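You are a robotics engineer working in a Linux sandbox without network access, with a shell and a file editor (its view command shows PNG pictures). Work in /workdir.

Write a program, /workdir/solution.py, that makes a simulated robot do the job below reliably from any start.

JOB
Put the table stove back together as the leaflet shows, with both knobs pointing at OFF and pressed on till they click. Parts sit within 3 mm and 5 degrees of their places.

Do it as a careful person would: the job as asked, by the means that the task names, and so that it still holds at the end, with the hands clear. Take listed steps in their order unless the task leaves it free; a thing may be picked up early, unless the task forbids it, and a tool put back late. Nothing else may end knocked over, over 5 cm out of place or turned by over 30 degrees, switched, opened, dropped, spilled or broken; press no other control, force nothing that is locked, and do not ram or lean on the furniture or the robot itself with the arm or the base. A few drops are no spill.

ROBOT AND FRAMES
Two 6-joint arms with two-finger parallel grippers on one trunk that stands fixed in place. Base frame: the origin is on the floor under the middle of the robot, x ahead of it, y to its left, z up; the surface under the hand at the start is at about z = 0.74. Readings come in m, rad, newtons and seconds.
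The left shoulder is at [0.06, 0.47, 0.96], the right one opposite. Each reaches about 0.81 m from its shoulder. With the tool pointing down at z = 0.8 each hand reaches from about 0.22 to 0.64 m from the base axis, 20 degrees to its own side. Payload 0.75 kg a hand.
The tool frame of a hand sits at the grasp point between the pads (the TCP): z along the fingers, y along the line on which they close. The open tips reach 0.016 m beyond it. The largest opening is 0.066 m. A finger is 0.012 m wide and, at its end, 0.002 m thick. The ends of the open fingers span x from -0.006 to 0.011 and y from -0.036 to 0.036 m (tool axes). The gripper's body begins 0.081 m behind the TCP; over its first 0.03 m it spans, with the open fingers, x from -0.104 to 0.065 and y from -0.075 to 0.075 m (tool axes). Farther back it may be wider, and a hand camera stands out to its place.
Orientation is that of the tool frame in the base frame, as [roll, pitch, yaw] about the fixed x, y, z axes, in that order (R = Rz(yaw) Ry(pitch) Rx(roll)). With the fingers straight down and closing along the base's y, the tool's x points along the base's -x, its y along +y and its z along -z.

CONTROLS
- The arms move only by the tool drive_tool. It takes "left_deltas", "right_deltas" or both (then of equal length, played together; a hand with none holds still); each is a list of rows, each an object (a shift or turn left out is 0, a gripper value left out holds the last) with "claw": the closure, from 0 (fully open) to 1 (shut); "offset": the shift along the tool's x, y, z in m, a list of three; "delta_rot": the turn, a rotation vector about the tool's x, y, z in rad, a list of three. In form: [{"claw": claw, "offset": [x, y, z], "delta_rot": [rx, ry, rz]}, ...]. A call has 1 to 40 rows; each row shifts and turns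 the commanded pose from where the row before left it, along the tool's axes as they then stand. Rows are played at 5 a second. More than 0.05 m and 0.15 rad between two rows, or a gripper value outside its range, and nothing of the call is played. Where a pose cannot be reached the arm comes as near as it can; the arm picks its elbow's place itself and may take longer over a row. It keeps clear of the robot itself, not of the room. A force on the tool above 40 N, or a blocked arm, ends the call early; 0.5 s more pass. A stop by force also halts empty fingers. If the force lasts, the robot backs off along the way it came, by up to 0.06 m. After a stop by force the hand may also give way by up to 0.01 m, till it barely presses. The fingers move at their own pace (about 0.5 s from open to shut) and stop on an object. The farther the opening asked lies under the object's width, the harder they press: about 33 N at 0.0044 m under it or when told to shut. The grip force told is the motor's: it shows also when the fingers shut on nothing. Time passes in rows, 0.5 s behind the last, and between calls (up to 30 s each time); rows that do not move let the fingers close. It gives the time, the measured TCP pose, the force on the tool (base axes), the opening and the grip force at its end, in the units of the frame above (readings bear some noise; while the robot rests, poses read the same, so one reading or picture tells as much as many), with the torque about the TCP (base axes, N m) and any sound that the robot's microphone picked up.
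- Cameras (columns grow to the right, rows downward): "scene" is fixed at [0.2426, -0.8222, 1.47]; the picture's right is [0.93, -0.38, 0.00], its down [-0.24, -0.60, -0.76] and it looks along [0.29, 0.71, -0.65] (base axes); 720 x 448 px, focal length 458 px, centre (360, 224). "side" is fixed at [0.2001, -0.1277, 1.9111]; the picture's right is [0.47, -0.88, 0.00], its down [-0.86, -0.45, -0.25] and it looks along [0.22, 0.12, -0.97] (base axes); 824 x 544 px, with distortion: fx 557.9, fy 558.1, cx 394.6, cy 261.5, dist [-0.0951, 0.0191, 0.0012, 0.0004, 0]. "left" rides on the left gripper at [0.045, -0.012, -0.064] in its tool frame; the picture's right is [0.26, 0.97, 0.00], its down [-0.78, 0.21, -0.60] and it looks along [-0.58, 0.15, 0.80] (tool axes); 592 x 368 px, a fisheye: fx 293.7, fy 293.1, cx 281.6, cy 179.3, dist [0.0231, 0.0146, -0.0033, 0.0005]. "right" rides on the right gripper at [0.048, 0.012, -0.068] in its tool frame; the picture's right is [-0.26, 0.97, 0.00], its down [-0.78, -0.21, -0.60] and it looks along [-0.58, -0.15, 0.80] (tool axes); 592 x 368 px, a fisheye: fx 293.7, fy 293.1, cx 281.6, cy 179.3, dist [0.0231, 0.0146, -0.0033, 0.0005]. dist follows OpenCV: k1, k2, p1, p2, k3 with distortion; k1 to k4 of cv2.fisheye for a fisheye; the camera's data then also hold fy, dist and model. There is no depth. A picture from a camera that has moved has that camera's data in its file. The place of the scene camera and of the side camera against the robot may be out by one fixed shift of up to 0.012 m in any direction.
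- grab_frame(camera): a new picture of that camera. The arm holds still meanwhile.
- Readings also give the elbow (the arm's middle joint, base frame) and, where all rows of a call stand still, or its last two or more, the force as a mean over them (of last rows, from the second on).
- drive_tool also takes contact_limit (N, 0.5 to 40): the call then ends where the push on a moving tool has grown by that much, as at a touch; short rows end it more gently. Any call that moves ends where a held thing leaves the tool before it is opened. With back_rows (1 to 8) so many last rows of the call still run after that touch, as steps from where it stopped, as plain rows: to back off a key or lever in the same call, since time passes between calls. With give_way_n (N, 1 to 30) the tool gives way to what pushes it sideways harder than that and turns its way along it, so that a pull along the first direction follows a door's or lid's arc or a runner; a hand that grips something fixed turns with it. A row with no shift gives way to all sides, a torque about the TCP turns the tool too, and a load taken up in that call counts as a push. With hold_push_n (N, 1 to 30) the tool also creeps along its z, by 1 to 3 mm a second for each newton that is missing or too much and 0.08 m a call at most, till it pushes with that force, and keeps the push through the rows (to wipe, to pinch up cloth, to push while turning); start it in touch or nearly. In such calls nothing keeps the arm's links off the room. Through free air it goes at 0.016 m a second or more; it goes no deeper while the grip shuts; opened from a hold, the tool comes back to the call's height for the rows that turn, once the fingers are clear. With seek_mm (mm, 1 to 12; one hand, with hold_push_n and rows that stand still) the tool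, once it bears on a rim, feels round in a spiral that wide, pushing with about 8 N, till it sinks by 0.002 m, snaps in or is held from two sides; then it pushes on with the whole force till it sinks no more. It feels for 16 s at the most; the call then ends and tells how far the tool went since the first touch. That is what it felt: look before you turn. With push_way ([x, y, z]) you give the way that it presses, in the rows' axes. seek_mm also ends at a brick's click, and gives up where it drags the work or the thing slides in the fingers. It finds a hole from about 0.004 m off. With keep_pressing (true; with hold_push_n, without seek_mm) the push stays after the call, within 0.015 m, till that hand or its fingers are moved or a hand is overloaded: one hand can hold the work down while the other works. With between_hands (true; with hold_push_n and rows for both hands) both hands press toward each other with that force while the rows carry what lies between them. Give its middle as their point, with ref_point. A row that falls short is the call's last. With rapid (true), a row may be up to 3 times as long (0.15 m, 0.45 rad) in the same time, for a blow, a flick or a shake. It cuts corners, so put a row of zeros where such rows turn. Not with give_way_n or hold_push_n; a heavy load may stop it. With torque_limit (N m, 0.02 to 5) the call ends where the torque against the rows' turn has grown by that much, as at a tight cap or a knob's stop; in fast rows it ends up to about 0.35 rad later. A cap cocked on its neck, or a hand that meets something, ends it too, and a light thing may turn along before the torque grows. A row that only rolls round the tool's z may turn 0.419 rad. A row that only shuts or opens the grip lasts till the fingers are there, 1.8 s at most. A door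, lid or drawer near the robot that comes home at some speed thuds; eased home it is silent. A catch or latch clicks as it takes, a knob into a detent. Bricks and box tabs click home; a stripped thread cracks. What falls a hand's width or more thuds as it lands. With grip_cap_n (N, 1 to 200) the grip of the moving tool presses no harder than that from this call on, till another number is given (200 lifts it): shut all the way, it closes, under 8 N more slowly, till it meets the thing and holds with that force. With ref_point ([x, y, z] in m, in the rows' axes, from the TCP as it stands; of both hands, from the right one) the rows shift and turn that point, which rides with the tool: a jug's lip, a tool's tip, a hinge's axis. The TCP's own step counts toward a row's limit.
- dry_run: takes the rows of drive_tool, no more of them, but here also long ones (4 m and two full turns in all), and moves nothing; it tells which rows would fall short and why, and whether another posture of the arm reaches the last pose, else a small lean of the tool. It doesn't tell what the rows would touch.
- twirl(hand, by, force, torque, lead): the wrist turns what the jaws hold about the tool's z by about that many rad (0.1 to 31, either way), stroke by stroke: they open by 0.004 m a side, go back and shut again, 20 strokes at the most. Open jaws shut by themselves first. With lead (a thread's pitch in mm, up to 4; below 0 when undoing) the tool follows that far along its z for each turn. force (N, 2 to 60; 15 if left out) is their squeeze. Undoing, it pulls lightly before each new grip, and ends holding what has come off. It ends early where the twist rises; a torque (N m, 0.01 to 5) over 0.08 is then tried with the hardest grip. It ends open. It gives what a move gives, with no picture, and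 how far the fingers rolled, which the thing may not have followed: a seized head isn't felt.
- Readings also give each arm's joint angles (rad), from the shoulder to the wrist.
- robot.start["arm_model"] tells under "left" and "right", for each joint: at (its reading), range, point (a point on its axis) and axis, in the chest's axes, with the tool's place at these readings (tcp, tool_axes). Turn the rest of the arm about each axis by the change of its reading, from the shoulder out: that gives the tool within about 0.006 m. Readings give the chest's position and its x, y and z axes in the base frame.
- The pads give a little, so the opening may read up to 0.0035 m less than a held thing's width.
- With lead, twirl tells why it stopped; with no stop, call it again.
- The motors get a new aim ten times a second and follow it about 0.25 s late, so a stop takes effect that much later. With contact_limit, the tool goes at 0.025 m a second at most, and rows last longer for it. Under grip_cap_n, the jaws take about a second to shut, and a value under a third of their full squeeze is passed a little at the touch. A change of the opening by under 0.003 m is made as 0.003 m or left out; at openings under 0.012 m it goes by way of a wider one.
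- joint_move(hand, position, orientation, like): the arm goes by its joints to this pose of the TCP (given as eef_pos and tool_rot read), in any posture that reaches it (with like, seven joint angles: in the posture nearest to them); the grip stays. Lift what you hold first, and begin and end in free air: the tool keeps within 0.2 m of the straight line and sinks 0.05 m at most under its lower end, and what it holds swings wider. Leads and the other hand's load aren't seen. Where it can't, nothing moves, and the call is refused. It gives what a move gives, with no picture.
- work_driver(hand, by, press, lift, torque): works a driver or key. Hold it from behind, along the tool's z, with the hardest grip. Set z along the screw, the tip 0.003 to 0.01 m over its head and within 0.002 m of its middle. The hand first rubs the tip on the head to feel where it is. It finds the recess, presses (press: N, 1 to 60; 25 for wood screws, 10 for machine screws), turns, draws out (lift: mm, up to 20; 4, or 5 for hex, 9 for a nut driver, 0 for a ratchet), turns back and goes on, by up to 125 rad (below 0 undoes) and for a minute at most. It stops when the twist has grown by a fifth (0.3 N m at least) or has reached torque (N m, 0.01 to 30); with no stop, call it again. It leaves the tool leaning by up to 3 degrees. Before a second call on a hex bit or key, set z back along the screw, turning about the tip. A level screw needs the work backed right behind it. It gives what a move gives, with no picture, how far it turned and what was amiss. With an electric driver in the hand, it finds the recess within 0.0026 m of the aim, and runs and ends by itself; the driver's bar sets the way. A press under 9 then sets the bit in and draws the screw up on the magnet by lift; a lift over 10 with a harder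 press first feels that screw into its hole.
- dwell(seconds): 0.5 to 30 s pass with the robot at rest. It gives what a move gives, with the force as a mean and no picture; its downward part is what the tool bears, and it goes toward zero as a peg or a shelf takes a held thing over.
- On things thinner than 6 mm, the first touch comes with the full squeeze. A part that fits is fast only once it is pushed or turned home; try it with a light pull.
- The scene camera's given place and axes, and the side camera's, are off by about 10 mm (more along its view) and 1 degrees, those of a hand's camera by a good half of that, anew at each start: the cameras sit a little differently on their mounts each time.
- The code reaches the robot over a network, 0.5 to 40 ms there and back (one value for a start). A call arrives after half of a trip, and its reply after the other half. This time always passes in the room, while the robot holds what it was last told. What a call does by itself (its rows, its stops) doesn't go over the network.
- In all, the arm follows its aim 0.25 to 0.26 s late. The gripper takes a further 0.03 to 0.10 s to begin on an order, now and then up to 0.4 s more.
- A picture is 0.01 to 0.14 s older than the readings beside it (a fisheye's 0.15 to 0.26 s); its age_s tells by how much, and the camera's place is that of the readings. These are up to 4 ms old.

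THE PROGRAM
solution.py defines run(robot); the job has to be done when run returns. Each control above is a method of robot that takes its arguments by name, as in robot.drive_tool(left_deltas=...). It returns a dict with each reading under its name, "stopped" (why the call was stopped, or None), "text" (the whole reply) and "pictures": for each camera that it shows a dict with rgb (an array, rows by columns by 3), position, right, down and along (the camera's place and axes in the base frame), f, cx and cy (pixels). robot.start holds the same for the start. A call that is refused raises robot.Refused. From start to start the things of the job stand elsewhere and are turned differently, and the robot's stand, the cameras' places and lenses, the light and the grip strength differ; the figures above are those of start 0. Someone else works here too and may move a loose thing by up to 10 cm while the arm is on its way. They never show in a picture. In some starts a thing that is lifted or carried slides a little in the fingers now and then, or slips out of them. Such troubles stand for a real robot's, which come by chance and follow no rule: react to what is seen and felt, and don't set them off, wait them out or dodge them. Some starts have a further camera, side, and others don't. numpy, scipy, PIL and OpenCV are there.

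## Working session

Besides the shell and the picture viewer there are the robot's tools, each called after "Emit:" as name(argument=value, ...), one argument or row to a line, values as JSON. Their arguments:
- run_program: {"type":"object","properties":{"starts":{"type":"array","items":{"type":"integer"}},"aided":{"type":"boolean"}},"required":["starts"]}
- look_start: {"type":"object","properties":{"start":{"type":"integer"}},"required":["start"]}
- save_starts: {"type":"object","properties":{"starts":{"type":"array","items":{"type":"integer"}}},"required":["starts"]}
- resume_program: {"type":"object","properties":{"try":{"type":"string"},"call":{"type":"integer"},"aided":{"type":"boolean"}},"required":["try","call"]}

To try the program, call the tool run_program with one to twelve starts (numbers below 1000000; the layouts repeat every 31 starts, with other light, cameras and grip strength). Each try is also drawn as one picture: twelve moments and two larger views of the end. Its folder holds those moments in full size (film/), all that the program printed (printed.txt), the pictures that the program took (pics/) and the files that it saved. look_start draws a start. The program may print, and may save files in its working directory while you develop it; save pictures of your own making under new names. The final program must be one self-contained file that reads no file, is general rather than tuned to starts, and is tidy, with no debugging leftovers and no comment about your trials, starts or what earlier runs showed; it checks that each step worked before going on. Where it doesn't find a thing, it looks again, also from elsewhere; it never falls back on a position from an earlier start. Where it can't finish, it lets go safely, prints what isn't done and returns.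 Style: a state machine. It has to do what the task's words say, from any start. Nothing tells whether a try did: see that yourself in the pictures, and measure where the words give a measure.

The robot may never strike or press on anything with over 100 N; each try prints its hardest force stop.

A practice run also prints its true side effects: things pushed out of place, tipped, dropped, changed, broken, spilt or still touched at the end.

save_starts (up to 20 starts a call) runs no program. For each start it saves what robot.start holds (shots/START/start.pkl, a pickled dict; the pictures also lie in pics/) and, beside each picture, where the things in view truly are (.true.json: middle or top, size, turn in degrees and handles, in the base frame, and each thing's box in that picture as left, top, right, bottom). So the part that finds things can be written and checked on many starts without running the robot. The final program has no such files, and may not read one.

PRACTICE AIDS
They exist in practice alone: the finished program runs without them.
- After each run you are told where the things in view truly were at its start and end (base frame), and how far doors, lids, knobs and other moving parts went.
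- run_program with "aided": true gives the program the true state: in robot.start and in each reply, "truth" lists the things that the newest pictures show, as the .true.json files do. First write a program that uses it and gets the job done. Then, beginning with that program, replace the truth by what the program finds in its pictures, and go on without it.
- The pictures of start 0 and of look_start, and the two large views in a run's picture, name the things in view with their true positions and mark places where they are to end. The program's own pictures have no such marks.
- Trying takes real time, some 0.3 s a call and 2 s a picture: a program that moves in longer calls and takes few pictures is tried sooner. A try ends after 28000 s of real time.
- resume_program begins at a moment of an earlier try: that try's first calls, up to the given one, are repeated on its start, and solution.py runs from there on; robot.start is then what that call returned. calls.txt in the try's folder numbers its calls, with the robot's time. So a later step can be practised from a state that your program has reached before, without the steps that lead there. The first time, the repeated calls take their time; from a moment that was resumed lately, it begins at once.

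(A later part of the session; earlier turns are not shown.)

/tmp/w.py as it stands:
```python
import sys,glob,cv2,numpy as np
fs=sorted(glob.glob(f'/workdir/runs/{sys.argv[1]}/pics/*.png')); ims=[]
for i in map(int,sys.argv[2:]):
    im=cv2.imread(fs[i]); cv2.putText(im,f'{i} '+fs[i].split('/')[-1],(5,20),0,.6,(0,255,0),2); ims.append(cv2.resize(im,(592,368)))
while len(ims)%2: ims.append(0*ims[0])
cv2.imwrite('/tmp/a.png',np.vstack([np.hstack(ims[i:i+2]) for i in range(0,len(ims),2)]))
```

View /workdir/runs/061_start177/film.png

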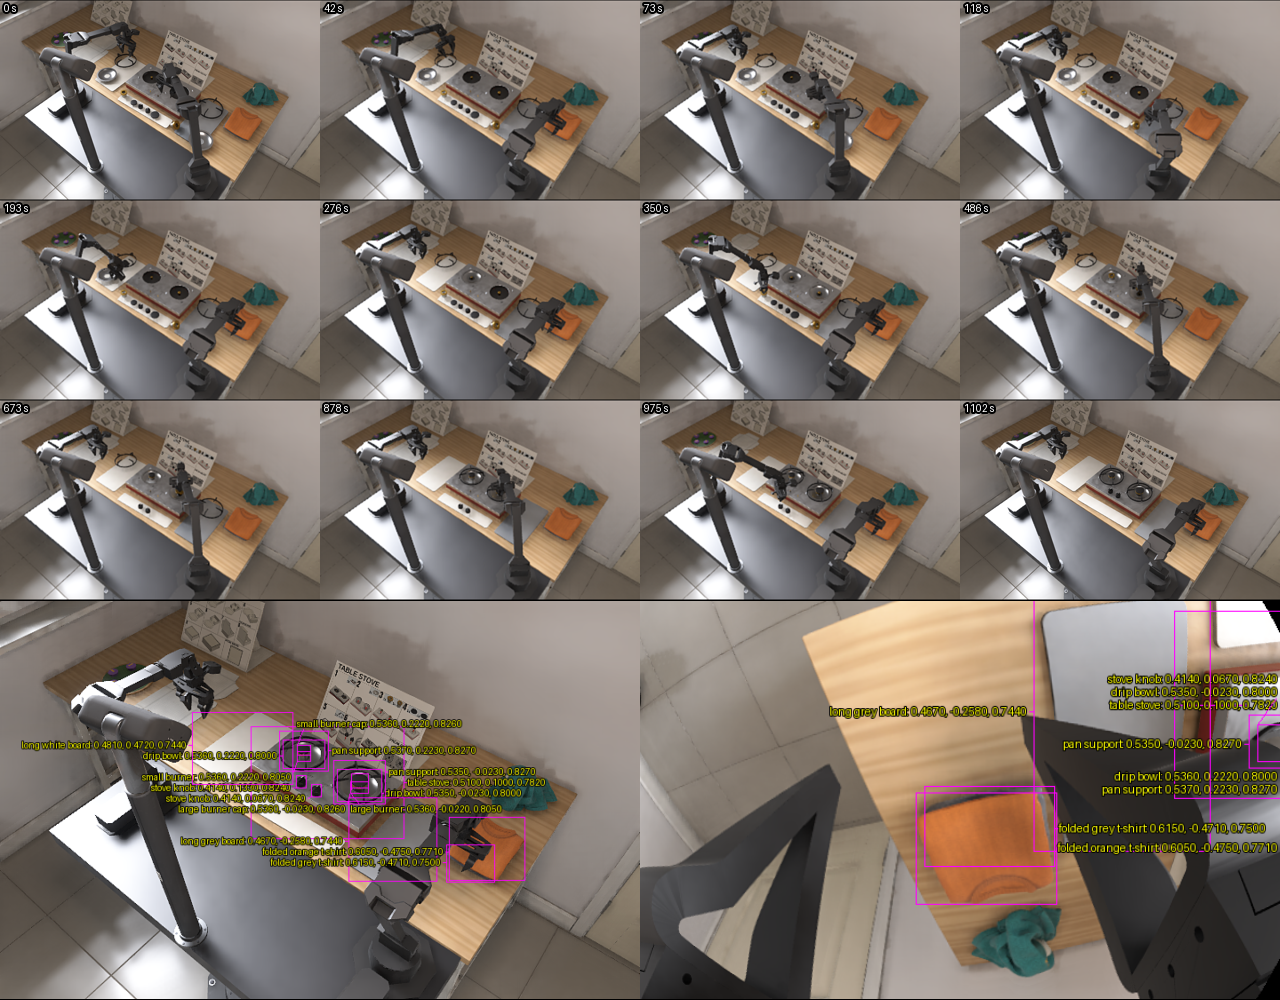

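Emit:
run_program(
  starts=[184,185,186,187,188,189,190,191,192,193,194,195],
)

```text
start 184: the program ran to its end; ended at 978 s after 650 calls; force stops 0; side effects: none; picture: runs/062_start184/film.png
truly, at the start (base frame, m): table stove middle [0.56, 0.0, 0.782], turned -90.0 degrees; drip bowl middle [0.393, 0.376, 0.757], turned -94.0 degrees; pan support middle [0.7, 0.396, 0.765], turned 99.0 degrees; small burner middle [0.322, 0.253, 0.76], turned 58.0 degrees; small burner cap middle [0.362, 0.116, 0.755], turned -117.0 degrees; drip bowl middle [0.362, -0.371, 0.757], turned 11.0 degrees; pan support middle [0.598, -0.365, 0.767], turned -45.0 degrees; large burner middle [0.366, -0.226, 0.76], turned 165.0 degrees; large burner cap middle [0.367, -0.142, 0.755], turned 0.0 degrees; stove knob middle [0.364, 0.033, 0.762], turned -128.0 degrees; stove knob middle [0.361, -0.029, 0.762], turned -58.0 degrees; narrow white board middle [0.362, 0.002, 0.744], turned -93.0 degrees; long grey board middle [0.51, -0.365, 0.744], turned -90.0 degrees; long white board middle [0.528, 0.369, 0.744], turned -91.0 degrees
truly, at the end (base frame, m): table stove middle [0.56, 0.0, 0.782], turned -90.0 degrees; drip bowl middle [0.585, 0.123, 0.8], turned -5.0 degrees; pan support middle [0.586, 0.123, 0.827], turned 45.0 degrees; small burner middle [0.585, 0.122, 0.805], turned -137.0 degrees; small burner cap middle [0.585, 0.122, 0.826], turned -137.0 degrees; drip bowl middle [0.585, -0.122, 0.8], turned -33.0 degrees; pan support middle [0.585, -0.122, 0.827], turned -45.0 degrees; large burner middle [0.586, -0.121, 0.805], turned 103.0 degrees; large burner cap middle [0.585, -0.122, 0.826], turned 30.0 degrees; stove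 knob middle [0.464, 0.033, 0.824], turned -91.0 degrees; stove knob middle [0.464, -0.033, 0.824], turned -90.0 degrees; white cake box right front ear middle [0.411, 0.649, 0.741], turned to -0.0 degrees (shut 90.0, open 0.0); long grey board middle [0.51, -0.365, 0.744], turned -90.0 degrees; long white board middle [0.529, 0.369, 0.744], turned -91.0 degrees; white cake box right side middle [0.518, 0.649, 0.741], turned to -0.0 degrees (shut 90.0, open 0.0); white cake box inner wall middle [0.358, 0.76, 0.741], turned to -0.0 degrees (shut 90.0, open 0.0)
truly, parts that move: white cake box right side turns from 90 (shut) to 0 (open) degrees: -0 at the start, -0 to -0 on the way, -0 at the end; white cake box right back ear turns from 90 (shut) to 0 (open) degrees: 0 at the start, 0 to 0 on the way, 0 at the end; white cake box right front ear turns from 90 (shut) to 0 (open) degrees: -0 at the start, -0 to -0 on the way, -0 at the end; white cake box inner wall turns from 90 (shut) to 0 (open) degrees: -0 at the start, -0 to -0 on the way, -0 at the end; white cake box right lid wing turns from 90 (shut) to 0 (open) degrees: 0 at the start, 0 to 0 on the way, 0 at the end

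start 185: the program ran to its end; ended at 899 s after 606 calls; force stops 0; side effects: none; picture: runs/062_start185/film.png
truly, at the start (base frame, m): table stove middle [0.56, 0.0, 0.782], turned -90.0 degrees; drip bowl middle [0.426, 0.478, 0.757], turned -78.0 degrees; pan support middle [0.664, 0.397, 0.767], turned 85.0 degrees; small burner middle [0.372, 0.205, 0.768], turned -167.0 degrees; small burner cap middle [0.368, 0.086, 0.755], turned -91.0 degrees; drip bowl middle [0.41, -0.365, 0.757], turned -90.0 degrees; pan support middle [0.598, -0.365, 0.767], turned -45.0 degrees; large burner middle [0.331, -0.201, 0.768], turned -52.0 degrees; large burner cap middle [0.365, -0.094, 0.755], turned -91.0 degrees; stove knob middle [0.367, 0.027, 0.762], turned -126.0 degrees; stove knob middle [0.366, -0.035, 0.762], turned -56.0 degrees; narrow white board middle [0.366, -0.004, 0.744], turned -91.0 degrees; long white board middle [0.5, 0.394, 0.744], turned -84.0 degrees; long grey board middle [0.51, -0.365, 0.744], turned -90.0 degrees
truly, at the end (base frame, m): table stove middle [0.56, 0.0, 0.782], turned -90.0 degrees; drip bowl middle [0.587, 0.122, 0.8], turned 26.0 degrees; pan support middle [0.586, 0.123, 0.827], turned 45.0 degrees; small burner middle [0.586, 0.122, 0.805], turned 162.0 degrees; small burner cap middle [0.587, 0.122, 0.826], turned -73.0 degrees; drip bowl middle [0.585, -0.122, 0.8], turned -115.0 degrees; pan support middle [0.587, -0.122, 0.827], turned -44.0 degrees; large burner middle [0.586, -0.122, 0.805], turned -14.0 degrees; large burner cap middle [0.586, -0.122, 0.826], turned -111.0 degrees; stove knob middle [0.464, 0.033, 0.824], turned -90.0 degrees; stove knob middle [0.464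, -0.033, 0.824], turned -91.0 degrees; white cake box right front ear middle [0.411, 0.649, 0.741], turned to -0.0 degrees (shut 90.0, open 0.0); long white board middle [0.5, 0.394, 0.744], turned -84.0 degrees; long grey board middle [0.51, -0.365, 0.744], turned -90.0 degrees; white cake box right side middle [0.518, 0.649, 0.741], turned to -0.0 degrees (shut 90.0, open 0.0); white cake box inner wall middle [0.358, 0.76, 0.741], turned to -0.0 degrees (shut 90.0, open 0.0)
truly, parts that move: white cake box right side turns from 90 (shut) to 0 (open) degrees: -0 at the start, -0 to -0 on the way, -0 at the end; white cake box right back ear turns from 90 (shut) to 0 (open) degrees: 0 at the start, 0 to 0 on the way, 0 at the end; white cake box right front ear turns from 90 (shut) to 0 (open) degrees: -0 at the start, -0 to -0 on the way, -0 at the end; white cake box inner wall turns from 90 (shut) to 0 (open) degrees: -0 at the start, -0 to -0 on the way, -0 at the end; white cake box right lid wing turns from 90 (shut) to 0 (open) degrees: 0 at the start, 0 to 0 on the way, 0 at the end
left pan support: stopped in row 6 (left hand): the held thing left the tool; the commanded pose is now the measured one

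start 186: the program ran to its end; ended at 835 s after 557 calls; force stops 0; side effects: none; picture: runs/062_start186/film.png
truly, at the start (base frame, m): table stove middle [0.51, 0.0, 0.782], turned -90.0 degrees; drip bowl middle [0.347, 0.428, 0.757], turned 95.0 degrees; pan support middle [0.583, 0.419, 0.767], turned 115.0 degrees; small burner middle [0.328, 0.196, 0.768], turned -175.0 degrees; small burner cap middle [0.281, 0.108, 0.755], turned -98.0 degrees; drip bowl middle [0.37, -0.421, 0.757], turned 103.0 degrees; pan support middle [0.645, -0.341, 0.767], turned -179.0 degrees; large burner middle [0.308, -0.199, 0.768], turned -23.0 degrees; large burner cap middle [0.315, -0.09, 0.755], turned -90.0 degrees; stove knob middle [0.315, 0.031, 0.762], turned -125.0 degrees; stove knob middle [0.315, -0.031, 0.762], turned -55.0 degrees; narrow white board middle [0.315, 0.0, 0.744], turned -90.0 degrees; long white board middle [0.462, 0.403, 0.744], turned -97.0 degrees; long grey board middle [0.488, -0.358, 0.744], turned -90.0 degrees
truly, at the end (base frame, m): table stove middle [0.51, 0.0, 0.782], turned -90.0 degrees; drip bowl middle [0.535, 0.122, 0.8], turned -4.0 degrees; pan support middle [0.536, 0.123, 0.827], turned 45.0 degrees; small burner middle [0.537, 0.122, 0.805], turned -146.0 degrees; small burner cap middle [0.536, 0.122, 0.826], turned -7.0 degrees; drip bowl middle [0.536, -0.121, 0.8], turned 5.0 degrees; pan support middle [0.536, -0.122, 0.827], turned -135.0 degrees; large burner middle [0.535, -0.122, 0.805], turned -64.0 degrees; large burner cap middle [0.535, -0.122, 0.826], turned -123.0 degrees; stove knob middle [0.414, 0.033, 0.824], turned -90.0 degrees; stove knob middle [0.414, -0.033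, 0.824], turned -90.0 degrees; long white board middle [0.462, 0.403, 0.744], turned -97.0 degrees; white cake box right front ear middle [0.361, 0.649, 0.741], turned to -0.0 degrees (shut 90.0, open 0.0); long grey board middle [0.488, -0.358, 0.744], turned -90.0 degrees; white cake box right side middle [0.468, 0.649, 0.741], turned to -0.0 degrees (shut 90.0, open 0.0); folded orange t-shirt middle [0.605, -0.575, 0.771], turned -89.0 degrees
truly, parts that move: white cake box right side turns from 90 (shut) to 0 (open) degrees: -0 at the start, -0 to -0 on the way, -0 at the end; white cake box right back ear turns from 90 (shut) to 0 (open) degrees: 0 at the start, 0 to 0 on the way, 0 at the end; white cake box right front ear turns from 90 (shut) to 0 (open) degrees: -0 at the start, -0 to -0 on the way, -0 at the end; white cake box inner wall turns from 90 (shut) to 0 (open) degrees: -0 at the start, -0 to -0 on the way, -0 at the end; white cake box right lid wing turns from 90 (shut) to 0 (open) degrees: 0 at the start, 0 to 0 on the way, 0 at the end

start 187: the program ran to its end; ended at 1011 s after 648 calls; force stops 1, the hardest at 43 N; side effects: none; picture: runs/062_start187/film.png
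truly, at the start (base frame, m): table stove middle [0.56, 0.0, 0.782], turned -90.0 degrees; drip bowl middle [0.364, 0.4, 0.757], turned -98.0 degrees; pan support middle [0.641, 0.361, 0.767], turned 2.0 degrees; small burner middle [0.325, 0.242, 0.76], turned 127.0 degrees; small burner cap middle [0.348, 0.137, 0.755], turned -19.0 degrees; drip bowl middle [0.41, -0.365, 0.757], turned -90.0 degrees; pan support middle [0.642, -0.352, 0.767], turned -91.0 degrees; large burner middle [0.391, -0.234, 0.763], turned -135.0 degrees; large burner cap middle [0.371, -0.086, 0.755], turned -89.0 degrees; stove knob middle [0.368, 0.035, 0.762], turned -124.0 degrees; stove knob middle [0.37, -0.027, 0.762], turned -54.0 degrees; narrow white board middle [0.369, 0.004, 0.744], turned -89.0 degrees; long grey board middle [0.51, -0.365, 0.744], turned -90.0 degrees
truly, at the end (base frame, m): table stove middle [0.56, 0.0, 0.782], turned -90.0 degrees; drip bowl middle [0.586, 0.122, 0.8], turned -6.0 degrees; pan support middle [0.586, 0.122, 0.827], turned -45.0 degrees; small burner middle [0.586, 0.122, 0.805], turned -104.0 degrees; small burner cap middle [0.585, 0.122, 0.826], turned -57.0 degrees; drip bowl middle [0.585, -0.121, 0.8], turned -110.0 degrees; pan support middle [0.586, -0.122, 0.827], turned -45.0 degrees; large burner middle [0.586, -0.123, 0.805], turned -67.0 degrees; large burner cap middle [0.585, -0.123, 0.826], turned -89.0 degrees; stove knob middle [0.464, 0.033, 0.824], turned -91.0 degrees; stove knob middle [0.464, -0.033, 0.824], turned -90.0 degrees; white cake box right front ear middle [0.411, 0.649, 0.741], turned to -0.0 degrees (shut 90.0, open 0.0); long white board middle [0.509, 0.381, 0.744], turned -88.0 degrees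; long grey board middle [0.512, -0.363, 0.744], turned -91.0 degrees; white cake box right side middle [0.518, 0.649, 0.741], turned to -0.0 degrees (shut 90.0, open 0.0); white cake box inner wall middle [0.358, 0.76, 0.741], turned to -0.0 degrees (shut 90.0, open 0.0)
truly, parts that move: white cake box right side turns from 90 (shut) to 0 (open) degrees: -0 at the start, -0 to -0 on the way, -0 at the end; white cake box right front ear turns from 90 (shut) to 0 (open) degrees: -0 at the start, -0 to -0 on the way, -0 at the end; white cake box inner wall turns from 90 (shut) to 0 (open) degrees: -0 at the start, -0 to -0 on the way, -0 at the end; white cake box right back ear turns from 90 (shut) to 0 (open) degrees: 0 at the start, 0 to 0 on the way, 0 at the end; white cake box front wall turns from 90 (shut) to 0 (open) degrees: -0 at the start, -0 to -0 on the way, -0 at the end; white cake box right lid wing turns from 90 (shut) to 0 (open) degrees: 0 at the start, 0 to 0 on the way, 0 at the end
right large burner: stopped in row 5 (right hand): the force on the tool passed its limit at 43 N (the readings are from after the stop); the commanded pose is now the measured one

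start 188: the program ran to its end; ended at 1284 s after 829 calls; force stops 2, the hardest at 40 N; side effects: none; picture: runs/062_start188/film.png
truly, at the start (base frame, m): table stove middle [0.61, -0.05, 0.782], turned -90.0 degrees; drip bowl middle [0.479, 0.446, 0.757], turned -162.0 degrees; pan support middle [0.753, 0.387, 0.765], turned 125.0 degrees; small burner middle [0.407, 0.186, 0.76], turned 140.0 degrees; small burner cap middle [0.366, 0.051, 0.751], turned -133.0 degrees; drip bowl middle [0.46, -0.415, 0.757], turned -90.0 degrees; pan support middle [0.648, -0.415, 0.767], turned -45.0 degrees; large burner middle [0.403, -0.298, 0.766], turned -151.0 degrees; large burner cap middle [0.415, -0.14, 0.755], turned -90.0 degrees; stove knob middle [0.415, -0.019, 0.762], turned -125.0 degrees; stove knob middle [0.415, -0.081, 0.762], turned -55.0 degrees; narrow white board middle [0.415, -0.05, 0.744], turned -90.0 degrees; long white board middle [0.599, 0.339, 0.744], turned -99.0 degrees
truly, at the end (base frame, m): table stove middle [0.608, -0.048, 0.782], turned -90.0 degrees; drip bowl middle [0.634, 0.073, 0.8], turned 56.0 degrees; pan support middle [0.635, 0.073, 0.827], turned 44.0 degrees; small burner middle [0.635, 0.074, 0.805], turned -45.0 degrees; small burner cap middle [0.635, 0.073, 0.826], turned 3.0 degrees; drip bowl middle [0.632, -0.17, 0.8], turned 171.0 degrees; pan support middle [0.633, -0.17, 0.827], turned -46.0 degrees; large burner middle [0.633, -0.17, 0.805], turned -16.0 degrees; large burner cap middle [0.633, -0.17, 0.826], turned 0.0 degrees; stove knob middle [0.512, -0.014, 0.824], turned -90.0 degrees; stove knob middle [0.511, -0.08, 0.824], turned -90.0 degrees; white cake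 box right front ear middle [0.461, 0.6, 0.741], turned to -0.0 degrees (shut 90.0, open 0.0); long grey board middle [0.56, -0.415, 0.744], turned -90.0 degrees; white cake box inner wall middle [0.408, 0.71, 0.741], turned to -0.0 degrees (shut 90.0, open 0.0); white cake box wall top middle [0.435, 0.71, 0.741], turned to -0.0 degrees (shut 90.0, open 0.0); white cake box front wall middle [0.462, 0.71, 0.741], turned to -0.0 degrees (shut 90.0, open 0.0)
truly, parts that move: white cake box right side turns from 90 (shut) to 0 (open) degrees: -0 at the start, -0 to -0 on the way, -0 at the end; white cake box right back ear turns from 90 (shut) to 0 (open) degrees: 0 at the start, 0 to 0 on the way, 0 at the end; white cake box right front ear turns from 90 (shut) to 0 (open) degrees: -0 at the start, -0 to -0 on the way, -0 at the end; white cake box inner wall turns from 90 (shut) to 0 (open) degrees: -0 at the start, -0 to -0 on the way, -0 at the end; white cake box wall top turns from 90 (shut) to 0 (open) degrees: -0 at the start, -0 to -0 on the way, -0 at the end; white cake box front wall turns from 90 (shut) to 0 (open) degrees: -0 at the start, -0 to -0 on the way, -0 at the end; white cake box right lid wing turns from 90 (shut) to 0 (open) degrees: 0 at the start, 0 to 0 on the way, 0 at the end
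left knob: stopped in row 3 (left hand): the force on the tool passed its limit at 40 N (the readings are from after the stop); the commanded pose is now the measured one
left knob: stopped in row 3 (left hand): the force on the tool passed its limit at 40 N (the readings are from after the stop); the commanded pose is now the measured one

start 189: the program ran to its end; ended at 849 s after 562 calls; force stops 0; side effects: none; picture: runs/062_start189/film.png
truly, at the start (base frame, m): table stove middle [0.56, 0.0, 0.782], turned -90.0 degrees; drip bowl middle [0.398, 0.449, 0.757], turned 95.0 degrees; pan support middle [0.594, 0.458, 0.767], turned -95.0 degrees; small burner middle [0.338, 0.235, 0.76], turned -15.0 degrees; small burner cap middle [0.314, 0.14, 0.751], turned -68.0 degrees; drip bowl middle [0.41, -0.365, 0.757], turned -90.0 degrees; pan support middle [0.598, -0.365, 0.767], turned -45.0 degrees; large burner middle [0.368, -0.198, 0.768], turned 88.0 degrees; large burner cap middle [0.365, -0.09, 0.755], turned -90.0 degrees; stove knob middle [0.365, 0.031, 0.762], turned -125.0 degrees; stove knob middle [0.365, -0.031, 0.762], turned -55.0 degrees; narrow white board middle [0.365, 0.0, 0.744], turned -90.0 degrees; long white board middle [0.509, 0.384, 0.744], turned -85.0 degrees; long grey board middle [0.51, -0.365, 0.744], turned -90.0 degrees
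truly, at the end (base frame, m): table stove middle [0.56, 0.0, 0.782], turned -90.0 degrees; drip bowl middle [0.585, 0.123, 0.8], turned -4.0 degrees; pan support middle [0.586, 0.121, 0.827], turned -135.0 degrees; small burner middle [0.586, 0.122, 0.805], turned 37.0 degrees; small burner cap middle [0.585, 0.121, 0.826], turned 78.0 degrees; drip bowl middle [0.586, -0.121, 0.8], turned -115.0 degrees; pan support middle [0.585, -0.122, 0.827], turned -45.0 degrees; large burner middle [0.586, -0.122, 0.805], turned 39.0 degrees; large burner cap middle [0.585, -0.122, 0.826], turned -110.0 degrees; stove knob middle [0.464, 0.033, 0.824], turned -90.0 degrees; stove knob middle [0.464, -0.033, 0.824], turned -90.0 degrees; white cake box right front ear middle [0.411, 0.649, 0.741], turned to -0.0 degrees (shut 90.0, open 0.0); long grey board middle [0.51, -0.365, 0.744], turned -90.0 degrees; long white board middle [0.509, 0.384, 0.744], turned -85.0 degrees; white cake box right side middle [0.518, 0.649, 0.741], turned to -0.0 degrees (shut 90.0, open 0.0); white cake box inner wall middle [0.358, 0.76, 0.741], turned to -0.0 degrees (shut 90.0, open 0.0)
truly, parts that move: white cake box right side turns from 90 (shut) to 0 (open) degrees: -0 at the start, -0 to -0 on the way, -0 at the end; white cake box right back ear turns from 90 (shut) to 0 (open) degrees: 0 at the start, 0 to 0 on the way, 0 at the end; white cake box right front ear turns from 90 (shut) to 0 (open) degrees: -0 at the start, -0 to -0 on the way, -0 at the end; white cake box inner wall turns from 90 (shut) to 0 (open) degrees: -0 at the start, -0 to -0 on the way, -0 at the end; white cake box front wall turns from 90 (shut) to 0 (open) degrees: -0 at the start, -0 to -0 on the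 way, -0 at the end; white cake box right lid wing turns from 90 (shut) to 0 (open) degrees: 0 at the start, 0 to 0 on the way, 0 at the end

start 190: the program ran to its end; ended at 857 s after 572 calls; force stops 0; side effects: none; picture: runs/062_start190/film.png
truly, at the start (base frame, m): table stove middle [0.551, -0.085, 0.782], turned -90.0 degrees; drip bowl middle [0.341, 0.306, 0.757], turned -174.0 degrees; pan support middle [0.627, 0.313, 0.767], turned 28.0 degrees; small burner middle [0.359, 0.109, 0.768], turned 71.0 degrees; small burner cap middle [0.365, -0.01, 0.755], turned -90.0 degrees; drip bowl middle [0.443, -0.479, 0.757], turned -85.0 degrees; pan support middle [0.63, -0.461, 0.767], turned -40.0 degrees; large burner middle [0.361, -0.284, 0.768], turned 85.0 degrees; large burner cap middle [0.365, -0.19, 0.755], turned -90.0 degrees; stove knob middle [0.365, -0.069, 0.762], turned -125.0 degrees; stove knob middle [0.365, -0.131, 0.762], turned -55.0 degrees; narrow white board middle [0.365, -0.1, 0.744], turned -90.0 degrees; long white board middle [0.489, 0.28, 0.744], turned -90.0 degrees
truly, at the end (base frame, m): table stove middle [0.551, -0.085, 0.782], turned -90.0 degrees; drip bowl middle [0.578, 0.036, 0.8], turned -47.0 degrees; pan support middle [0.577, 0.037, 0.827], turned -45.0 degrees; small burner middle [0.577, 0.037, 0.805], turned -20.0 degrees; small burner cap middle [0.577, 0.036, 0.826], turned -101.0 degrees; drip bowl middle [0.576, -0.208, 0.8], turned -144.0 degrees; pan support middle [0.575, -0.207, 0.827], turned 43.0 degrees; large burner middle [0.576, -0.208, 0.805], turned 65.0 degrees; large burner cap middle [0.576, -0.208, 0.826], turned -110.0 degrees; stove knob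 middle [0.455, -0.052, 0.824], turned -90.0 degrees; stove knob middle [0.455, -0.118, 0.824], turned -91.0 degrees; white cake box right front ear middle [0.411, 0.549, 0.741], turned to -0.0 degrees (shut 90.0, open 0.0); white cake box inner wall middle [0.358, 0.66, 0.741], turned to -0.0 degrees (shut 90.0, open 0.0); white cake box wall top middle [0.385, 0.66, 0.741], turned to -0.0 degrees (shut 90.0, open 0.0); white cake box front wall middle [0.413, 0.66, 0.741], turned to -0.0 degrees (shut 90.0, open 0.0); long grey board middle [0.543, -0.469, 0.744], turned -85.0 degrees
truly, parts that move: white cake box right side turns from 90 (shut) to 0 (open) degrees: -0 at the start, -0 to -0 on the way, -0 at the end; white cake box right back ear turns from 90 (shut) to 0 (open) degrees: 0 at the start, 0 to 0 on the way, 0 at the end; white cake box right front ear turns from 90 (shut) to 0 (open) degrees: -0 at the start, -0 to -0 on the way, -0 at the end; white cake box inner wall turns from 90 (shut) to 0 (open) degrees: -0 at the start, -0 to -0 on the way, -0 at the end; white cake box wall top turns from 90 (shut) to 0 (open) degrees: -0 at the start, -0 to -0 on the way, -0 at the end; white cake box front wall turns from 90 (shut) to 0 (open) degrees: -0 at the start, -0 to -0 on the way, -0 at the end; white cake box right lid wing turns from 90 (shut) to 0 (open) degrees: 0 at the start, 0 to 0 on the way, 0 at the end

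start 191: the program ran to its end; ended at 917 s after 599 calls; force stops 0; side effects: none; picture: runs/062_start191/film.png
truly, at the start (base frame, m): table stove middle [0.56, 0.0, 0.782], turned -90.0 degrees; drip bowl middle [0.405, 0.396, 0.757], turned -87.0 degrees; pan support middle [0.637, 0.466, 0.766], turned -17.0 degrees; small burner middle [0.361, 0.196, 0.768], turned 84.0 degrees; small burner cap middle [0.348, 0.127, 0.755], turned -84.0 degrees; drip bowl middle [0.373, -0.428, 0.757], turned 179.0 degrees; pan support middle [0.598, -0.365, 0.767], turned -45.0 degrees; large burner middle [0.345, -0.237, 0.763], turned -11.0 degrees; large burner cap middle [0.365, -0.09, 0.755], turned -90.0 degrees; stove knob middle [0.365, 0.031, 0.762], turned -125.0 degrees; stove knob middle [0.365, -0.031, 0.762], turned -55.0 degrees; narrow white board middle [0.365, 0.0, 0.744], turned -90.0 degrees; long grey board middle [0.51, -0.365, 0.744], turned -90.0 degrees
truly, at the end (base frame, m): table stove middle [0.56, 0.0, 0.782], turned -90.0 degrees; drip bowl middle [0.586, 0.122, 0.8], turned -35.0 degrees; pan support middle [0.585, 0.123, 0.827], turned -45.0 degrees; small burner middle [0.586, 0.123, 0.805], turned 53.0 degrees; small burner cap middle [0.585, 0.123, 0.826], turned -103.0 degrees; drip bowl middle [0.586, -0.121, 0.8], turned 67.0 degrees; pan support middle [0.586, -0.121, 0.827], turned -45.0 degrees; large burner middle [0.586, -0.122, 0.805], turned 76.0 degrees; large burner cap middle [0.585, -0.122, 0.826], turned -109.0 degrees; stove knob middle [0.464, 0.033, 0.824], turned -90.0 degrees; stove knob middle [0.464, -0.033, 0.824], turned -89.0 degrees; long white board middle [0.505, 0.4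, 0.744], turned -87.0 degrees; white cake box right front ear middle [0.411, 0.65, 0.741], turned to -0.0 degrees (shut 90.0, open 0.0); long grey board middle [0.51, -0.365, 0.744], turned -90.0 degrees; white cake box right side middle [0.518, 0.65, 0.741], turned to -0.0 degrees (shut 90.0, open 0.0); white cake box inner wall middle [0.358, 0.76, 0.741], turned to -0.0 degrees (shut 90.0, open 0.0)
truly, parts that move: white cake box right side turns from 90 (shut) to 0 (open) degrees: -0 at the start, -0 to -0 on the way, -0 at the end; white cake box right front ear turns from 90 (shut) to 0 (open) degrees: -0 at the start, -0 to -0 on the way, -0 at the end; white cake box inner wall turns from 90 (shut) to 0 (open) degrees: -0 at the start, -0 to -0 on the way, -0 at the end; white cake box right back ear turns from 90 (shut) to 0 (open) degrees: 0 at the start, 0 to 0 on the way, 0 at the end; white cake box front wall turns from 90 (shut) to 0 (open) degrees: -0 at the start, -0 to -0 on the way, -0 at the end; white cake box right lid wing turns from 90 (shut) to 0 (open) degrees: 0 at the start, 0 to 0 on the way, 0 at the end

start 192: the program ran to its end; ended at 845 s after 564 calls; force stops 0; side effects: none; picture: runs/062_start192/film.png
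truly, at the start (base frame, m): table stove middle [0.51, 0.015, 0.782], turned -90.0 degrees; drip bowl middle [0.389, 0.378, 0.757], turned -91.0 degrees; pan support middle [0.659, 0.412, 0.765], turned 87.0 degrees; small burner middle [0.312, 0.241, 0.76], turned -41.0 degrees; small burner cap middle [0.305, 0.087, 0.755], turned -88.0 degrees; drip bowl middle [0.385, -0.374, 0.757], turned -87.0 degrees; pan support middle [0.572, -0.363, 0.767], turned -42.0 degrees; large burner middle [0.315, -0.173, 0.768], turned -88.0 degrees; large burner cap middle [0.312, -0.093, 0.755], turned -88.0 degrees; stove knob middle [0.307, 0.028, 0.762], turned -123.0 degrees; stove knob middle [0.31, -0.034, 0.762], turned -53.0 degrees; narrow white board middle [0.309, -0.003, 0.744], turned -88.0 degrees; long white board middle [0.489, 0.377, 0.744], turned -91.0 degrees; long grey board middle [0.484, -0.369, 0.744], turned -87.0 degrees
truly, at the end (base frame, m): table stove middle [0.51, 0.015, 0.782], turned -90.0 degrees; drip bowl middle [0.536, 0.137, 0.8], turned 98.0 degrees; pan support middle [0.537, 0.137, 0.827], turned 45.0 degrees; small burner middle [0.537, 0.137, 0.805], turned -156.0 degrees; small burner cap middle [0.537, 0.137, 0.826], turned -27.0 degrees; drip bowl middle [0.534, -0.108, 0.8], turned -146.0 degrees; pan support middle [0.535, -0.107, 0.827], turned -45.0 degrees; large burner middle [0.535, -0.107, 0.805], turned -107.0 degrees; large burner cap middle [0.534, -0.107, 0.826], turned -118.0 degrees; stove knob middle [0.414, 0.049, 0.824], turned -91.0 degrees; stove knob middle [0.414, -0.017, 0.824], turned -90.0 degrees; white cake box right front ear middle [0.361, 0.649, 0.741], turned to -0.0 degrees (shut 90.0,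 open 0.0); long white board middle [0.489, 0.377, 0.744], turned -91.0 degrees; long grey board middle [0.484, -0.369, 0.744], turned -87.0 degrees; white cake box right side middle [0.468, 0.649, 0.741], turned to -0.0 degrees (shut 90.0, open 0.0); white cake box inner wall middle [0.308, 0.76, 0.741], turned to -0.0 degrees (shut 90.0, open 0.0)
truly, parts that move: white cake box right side turns from 90 (shut) to 0 (open) degrees: -0 at the start, -0 to -0 on the way, -0 at the end; white cake box right back ear turns from 90 (shut) to 0 (open) degrees: 0 at the start, 0 to 0 on the way, 0 at the end; white cake box right front ear turns from 90 (shut) to 0 (open) degrees: -0 at the start, -0 to -0 on the way, -0 at the end; white cake box inner wall turns from 90 (shut) to 0 (open) degrees: -0 at the start, -0 to -0 on the way, -0 at the end; white cake box right lid wing turns from 90 (shut) to 0 (open) degrees: 0 at the start, 0 to 0 on the way, 0 at the end

start 193: the program ran to its end; ended at 1134 s after 730 calls; force stops 0; side effects: none; picture: runs/062_start193/film.png
truly, at the start (base frame, m): table stove middle [0.56, 0.0, 0.782], turned -90.0 degrees; drip bowl middle [0.373, 0.369, 0.757], turned -53.0 degrees; pan support middle [0.653, 0.408, 0.766], turned -68.0 degrees; small burner middle [0.333, 0.182, 0.768], turned 83.0 degrees; small burner cap middle [0.341, 0.094, 0.755], turned -177.0 degrees; drip bowl middle [0.372, -0.435, 0.757], turned 6.0 degrees; pan support middle [0.598, -0.365, 0.767], turned -45.0 degrees; large burner middle [0.34, -0.206, 0.768], turned -3.0 degrees; large burner cap middle [0.418, -0.301, 0.755], turned -105.0 degrees; stove knob middle [0.365, 0.031, 0.762], turned -125.0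 degrees; stove knob middle [0.365, -0.031, 0.762], turned -55.0 degrees; narrow white board middle [0.365, 0.0, 0.744], turned -90.0 degrees; long white board middle [0.501, 0.373, 0.744], turned -87.0 degrees; long grey board middle [0.51, -0.365, 0.744], turned -90.0 degrees
truly, at the end (base frame, m): table stove middle [0.56, 0.0, 0.782], turned -90.0 degrees; drip bowl middle [0.585, 0.123, 0.8], turned 55.0 degrees; pan support middle [0.585, 0.123, 0.827], turned -135.0 degrees; small burner middle [0.586, 0.122, 0.805], turned 50.0 degrees; small burner cap middle [0.586, 0.122, 0.826], turned 173.0 degrees; drip bowl middle [0.585, -0.122, 0.8], turned 158.0 degrees; pan support middle [0.586, -0.122, 0.827], turned -45.0 degrees; large burner middle [0.586, -0.123, 0.805], turned 46.0 degrees; large burner cap middle [0.586, -0.122, 0.826], turned -156.0 degrees; stove knob middle [0.464, 0.033, 0.824], turned -91.0 degrees; stove knob middle [0.464, -0.033, 0.824], turned -90.0 degrees; white cake box right front ear middle [0.411, 0.649, 0.741], turned to -0.0 degrees (shut 90.0, open 0.0); long grey board middle [0.51, -0.365, 0.744], turned -90.0 degrees; long white board middle [0.501, 0.373, 0.744], turned -87.0 degrees; white cake box right side middle [0.518, 0.649, 0.741], turned to -0.0 degrees (shut 90.0, open 0.0); white cake box inner wall middle [0.358, 0.76, 0.741], turned to -0.0 degrees (shut 90.0, open 0.0)
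truly, parts that move: white cake box right side turns from 90 (shut) to 0 (open) degrees: -0 at the start, -0 to -0 on the way, -0 at the end; white cake box right back ear turns from 90 (shut) to 0 (open) degrees: 0 at the start, 0 to 0 on the way, 0 at the end; white cake box right front ear turns from 90 (shut) to 0 (open) degrees: -0 at the start, -0 to -0 on the way, -0 at the end; white cake box inner wall turns from 90 (shut) to 0 (open) degrees: -0 at the start, -0 to -0 on the way, -0 at the end; white cake box right lid wing turns from 90 (shut) to 0 (open) degrees: 0 at the start, 0 to 0 on the way, 0 at the end
right large burner: stopped in row 6 (right hand): the held thing left the tool; the commanded pose is now the measured one
left pan support: stopped in row 6 (left hand): the held thing left the tool; the commanded pose is now the measured one

start 194: the program ran to its end; ended at 859 s after 579 calls; force stops 0; side effects: none; picture: runs/062_start194/film.png
truly, at the start (base frame, m): table stove middle [0.56, 0.0, 0.782], turned -90.0 degrees; drip bowl middle [0.372, 0.465, 0.757], turned -108.0 degrees; pan support middle [0.601, 0.399, 0.767], turned -46.0 degrees; small burner middle [0.333, 0.178, 0.768], turned -11.0 degrees; small burner cap middle [0.373, 0.098, 0.755], turned -73.0 degrees; drip bowl middle [0.362, -0.377, 0.757], turned -105.0 degrees; pan support middle [0.598, -0.365, 0.767], turned -45.0 degrees; large burner middle [0.378, -0.24, 0.765], turned 4.0 degrees; large burner cap middle [0.365, -0.09, 0.755], turned -90.0 degrees; stove knob middle [0.365, 0.031, 0.762], turned -125.0 degrees; stove knob middle [0.365, -0.031, 0.762], turned -55.0 degrees; narrow white board middle [0.365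, 0.0, 0.744], turned -90.0 degrees; long white board middle [0.513, 0.401, 0.744], turned -91.0 degrees
truly, at the end (base frame, m): table stove middle [0.56, 0.0, 0.782], turned -90.0 degrees; drip bowl middle [0.587, 0.122, 0.8], turned 164.0 degrees; pan support middle [0.585, 0.122, 0.827], turned -45.0 degrees; small burner middle [0.586, 0.122, 0.805], turned 47.0 degrees; small burner cap middle [0.586, 0.121, 0.826], turned -83.0 degrees; drip bowl middle [0.587, -0.121, 0.8], turned -56.0 degrees; pan support middle [0.585, -0.121, 0.827], turned 46.0 degrees; large burner middle [0.586, -0.122, 0.805], turned 119.0 degrees; large burner cap middle [0.586, -0.123, 0.826], turned -100.0 degrees; stove knob middle [0.464, 0.033, 0.824], turned -91.0 degrees; stove knob middle [0.464, -0.033, 0.824], turned -90.0 degrees; white cake box right front ear middle [0.411, 0.649, 0.741], turned to -0.0 degrees (shut 90.0, open 0.0); long grey board middle [0.51, -0.365, 0.744], turned -90.0 degrees; long white board middle [0.513, 0.4, 0.744], turned -91.0 degrees; white cake box right side middle [0.518, 0.649, 0.741], turned to -0.0 degrees (shut 90.0, open 0.0); white cake box inner wall middle [0.358, 0.76, 0.741], turned to -0.0 degrees (shut 90.0, open 0.0)
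truly, parts that move: white cake box right side turns from 90 (shut) to 0 (open) degrees: -0 at the start, -0 to -0 on the way, -0 at the end; white cake box right back ear turns from 90 (shut) to 0 (open) degrees: 0 at the start, 0 to 0 on the way, 0 at the end; white cake box right front ear turns from 90 (shut) to 0 (open) degrees: -0 at the start, -0 to -0 on the way, -0 at the end; white cake box inner wall turns from 90 (shut) to 0 (open) degrees: -0 at the start, -0 to -0 on the way, -0 at the end; white cake box wall top turns from 90 (shut) to 0 (open) degrees: -0 at the start, -0 to -0 on the way, -0 at the end; white cake box right lid wing turns from 90 (shut) to 0 (open) degrees: 0 at the start, 0 to 0 on the way, 0 at the end

start 195: the program ran to its end; ended at 877 s after 577 calls; force stops 0; side effects: none; picture: runs/062_start195/film.png
truly, at the start (base frame, m): table stove middle [0.559, 0.003, 0.782], turned -90.0 degrees; drip bowl middle [0.407, 0.428, 0.757], turned 33.0 degrees; pan support middle [0.652, 0.49, 0.765], turned -128.0 degrees; small burner middle [0.321, 0.239, 0.76], turned 153.0 degrees; small burner cap middle [0.341, 0.13, 0.755], turned -150.0 degrees; drip bowl middle [0.41, -0.365, 0.757], turned -90.0 degrees; pan support middle [0.598, -0.365, 0.767], turned -45.0 degrees; large burner middle [0.365, -0.238, 0.76], turned -74.0 degrees; large burner cap middle [0.352, -0.087, 0.755], turned -93.0 degrees; stove knob middle [0.36, 0.034, 0.762], turned -128.0 degrees; stove knob middle [0.356, -0.028, 0.762], turned -58.0 degrees; narrow white board middle [0.358, 0.003, 0.744], turned -93.0 degrees; long grey board middle [0.51, -0.365, 0.744], turned -90.0 degrees
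truly, at the end (base frame, m): table stove middle [0.559, 0.003, 0.782], turned -90.0 degrees; drip bowl middle [0.584, 0.126, 0.8], turned -96.0 degrees; pan support middle [0.585, 0.126, 0.827], turned -136.0 degrees; small burner middle [0.586, 0.125, 0.805], turned -67.0 degrees; small burner cap middle [0.586, 0.125, 0.826], turned -169.0 degrees; drip bowl middle [0.584, -0.118, 0.8], turned -125.0 degrees; pan support middle [0.583, -0.118, 0.827], turned -46.0 degrees; large burner middle [0.584, -0.119, 0.805], turned -35.0 degrees; large burner cap middle [0.584, -0.12, 0.826], turned -134.0 degrees; stove knob middle [0.463, 0.037, 0.824], turned -91.0 degrees; stove knob middle [0.462, -0.029, 0.824], turned -90.0 degrees; white cake box right front ear middle [0.411, 0.649, 0.741], turned to -0.0 degrees (shut 90.0, open 0.0); long grey board middle [0.51, -0.365, 0.744], turned -90.0 degrees; long white board middle [0.533, 0.398, 0.744], turned -89.0 degrees; white cake box right side middle [0.518, 0.649, 0.741], turned to -0.0 degrees (shut 90.0, open 0.0); white cake box inner wall middle [0.358, 0.76, 0.741], turned to -0.0 degrees (shut 90.0, open 0.0)
truly, parts that move: white cake box right side turns from 90 (shut) to 0 (open) degrees: -0 at the start, -0 to -0 on the way, -0 at the end; white cake box right back ear turns from 90 (shut) to 0 (open) degrees: 0 at the start, 0 to 0 on the way, 0 at the end; white cake box right front ear turns from 90 (shut) to 0 (open) degrees: -0 at the start, -0 to -0 on the way, -0 at the end; white cake box inner wall turns from 90 (shut) to 0 (open) degrees: -0 at the start, -0 to -0 on the way, -0 at the end; white cake box right lid wing turns from 90 (shut) to 0 (open) degrees: 0 at the start, 0 to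 0 on the way, 0 at the end; white cake box back wall turns from 90 (shut) to 0 (open) degrees: 0 at the start, 0 to 0 on the way, 0 at the end
```

```bash
cd /workdir; grep -n -v -E 'drive_tool$|dwell$|grab_frame$' runs/062_start187/calls.txt runs/062_start188/calls.txt | head; ls runs/062_start187/pics/*.png | sed 's/.*\///; s/.png//' | awk '{printf "%d:%s ", NR-1, $0}'; echo; ls runs/062_start188/pics/*.png | sed 's/.*\///; s/.png//' | awk '{printf "%d:%s ", NR-1, $0}'; ls runs/062_start187 runs/062_start187/film; cat runs/062_start187/printed.txt
```

```text
0:000_left 1:000_right 2:000_scene 3:000_side 4:009_left 5:015_left 6:021_left 7:027_left 8:033_left 9:042_right 10:048_right 11:054_right 12:060_right 13:066_right 14:071_right 15:076_right 16:080_right 17:085_right 18:090_right 19:097_left 20:101_left 21:106_left 22:110_left 23:115_left 24:121_left 25:131_left 26:140_left 27:154_left 28:159_left 29:175_left 30:183_right 31:189_right 32:194_right 33:199_right 34:212_right 35:219_right 36:232_right 37:237_right 38:245_left 39:259_left 40:266_left 41:290_left 42:298_right 43:308_right 44:312_right 45:317_right 46:332_right 47:340_right 48:354_right 49:362_left 50:373_left 51:380_left 52:397_left 53:405_right 54:414_right 55:420_right 56:441_right 57:447_right 58:451_right 59:455_right 60:463_left 61:479_left 62:487_left 63:502_left 64:509_right 65:518_right 66:527_right 67:534_left 68:538_left 69:542_left 70:550_right 71:566_right 72:573_left 73:590_left 74:597_left 75:626_left 76:633_right 77:645_right 78:652_right 79:673_right 80:680_left 81:684_left 82:692_right 83:696_right 
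0:000_left 1:000_right 2:000_scene 3:000_side 4:009_left 5:015_left 6:021_left 7:027_left 8:033_left 9:042_right 10:048_right 11:054_right 12:060_right 13:066_right 14:071_right 15:076_right 16:080_right 17:085_right 18:090_right 19:097_left 20:101_left 21:106_left 22:110_left 23:115_left 24:121_left 25:137_left 26:146_left 27:159_left 28:165_left 29:179_left 30:198_left 31:206_right 32:211_right 33:216_right 34:223_right 35:230_right 36:239_right 37:251_right 38:256_right 39:274_right 40:282_left 41:295_left 42:303_left 43:314_left 44:319_left 45:328_left 46:335_left 47:359_left 48:366_right 49:378_right 50:385_right 51:410_right 52:418_left 53:432_left 54:440_left 55:462_left 56:470_right 57:479_right 58:487_right 59:500_right 60:508_left 61:521_left 62:529_left 63:542_left 64:558_left 65:565_right 66:580_right 67:587_right 68:604_right 69:611_left 70:621_left 71:628_left 72:666_right 73:670_right 74:679_left 75:689_left 76:696_left 77:703_right 78:707_right 79:712_right 80:719_left 81:757_right 82:761_right 83:769_left 84:780_left 85:787_left 86:811_left 87:818_right 88:833_right 89:839_right 90:858_right 91:865_left 92:869_left 93:877_right 94:881_right runs/062_start187:
calls.txt
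film
film.png
pics
printed.txt
solution.py

runs/062_start187/film:
00_0s.png
01_49s.png
02_79s.png
03_124s.png
04_182s.png
05_257s.png
06_318s.png
07_446s.png
08_555s.png
09_762s.png
10_895s.png
11_1011s.png
right large burner: stopped in row 5 (right hand): the force on the tool passed its limit at 43 N (the readings are from after the stop); the commanded pose is now the measured one
```

```bash
cd /workdir; python /tmp/w.py 062_start187 42 43 44 45 46 47; cp /tmp/a.png /tmp/b.png; python /tmp/w.py 062_start188 70 71 75 76 80 85; sed -n '250,275p' runs/062_start187/calls.txt | tr '\n' ';'
```

```text
250 412.5 s drive_tool;251 413.4 s drive_tool;252 415.2 s drive_tool;253 416.9 s drive_tool;254 417.8 s drive_tool;255 418.9 s dwell;256 418.9 s grab_frame;257 421.7 s drive_tool;258 426.4 s drive_tool;259 427.4 s drive_tool;260 431.5 s drive_tool;261 432.4 s drive_tool;262 433.5 s dwell;263 433.5 s grab_frame;264 437.1 s drive_tool;265 438.6 s drive_tool;266 439.3 s drive_tool;267 441.4 s drive_tool;268 442.2 s drive_tool;269 445.8 s drive_tool;270 446.8 s drive_tool;271 447.8 s dwell;272 447.8 s grab_frame;273 452.9 s drive_tool;274 453.8 s drive_tool;275 454.8 s dwell;
```

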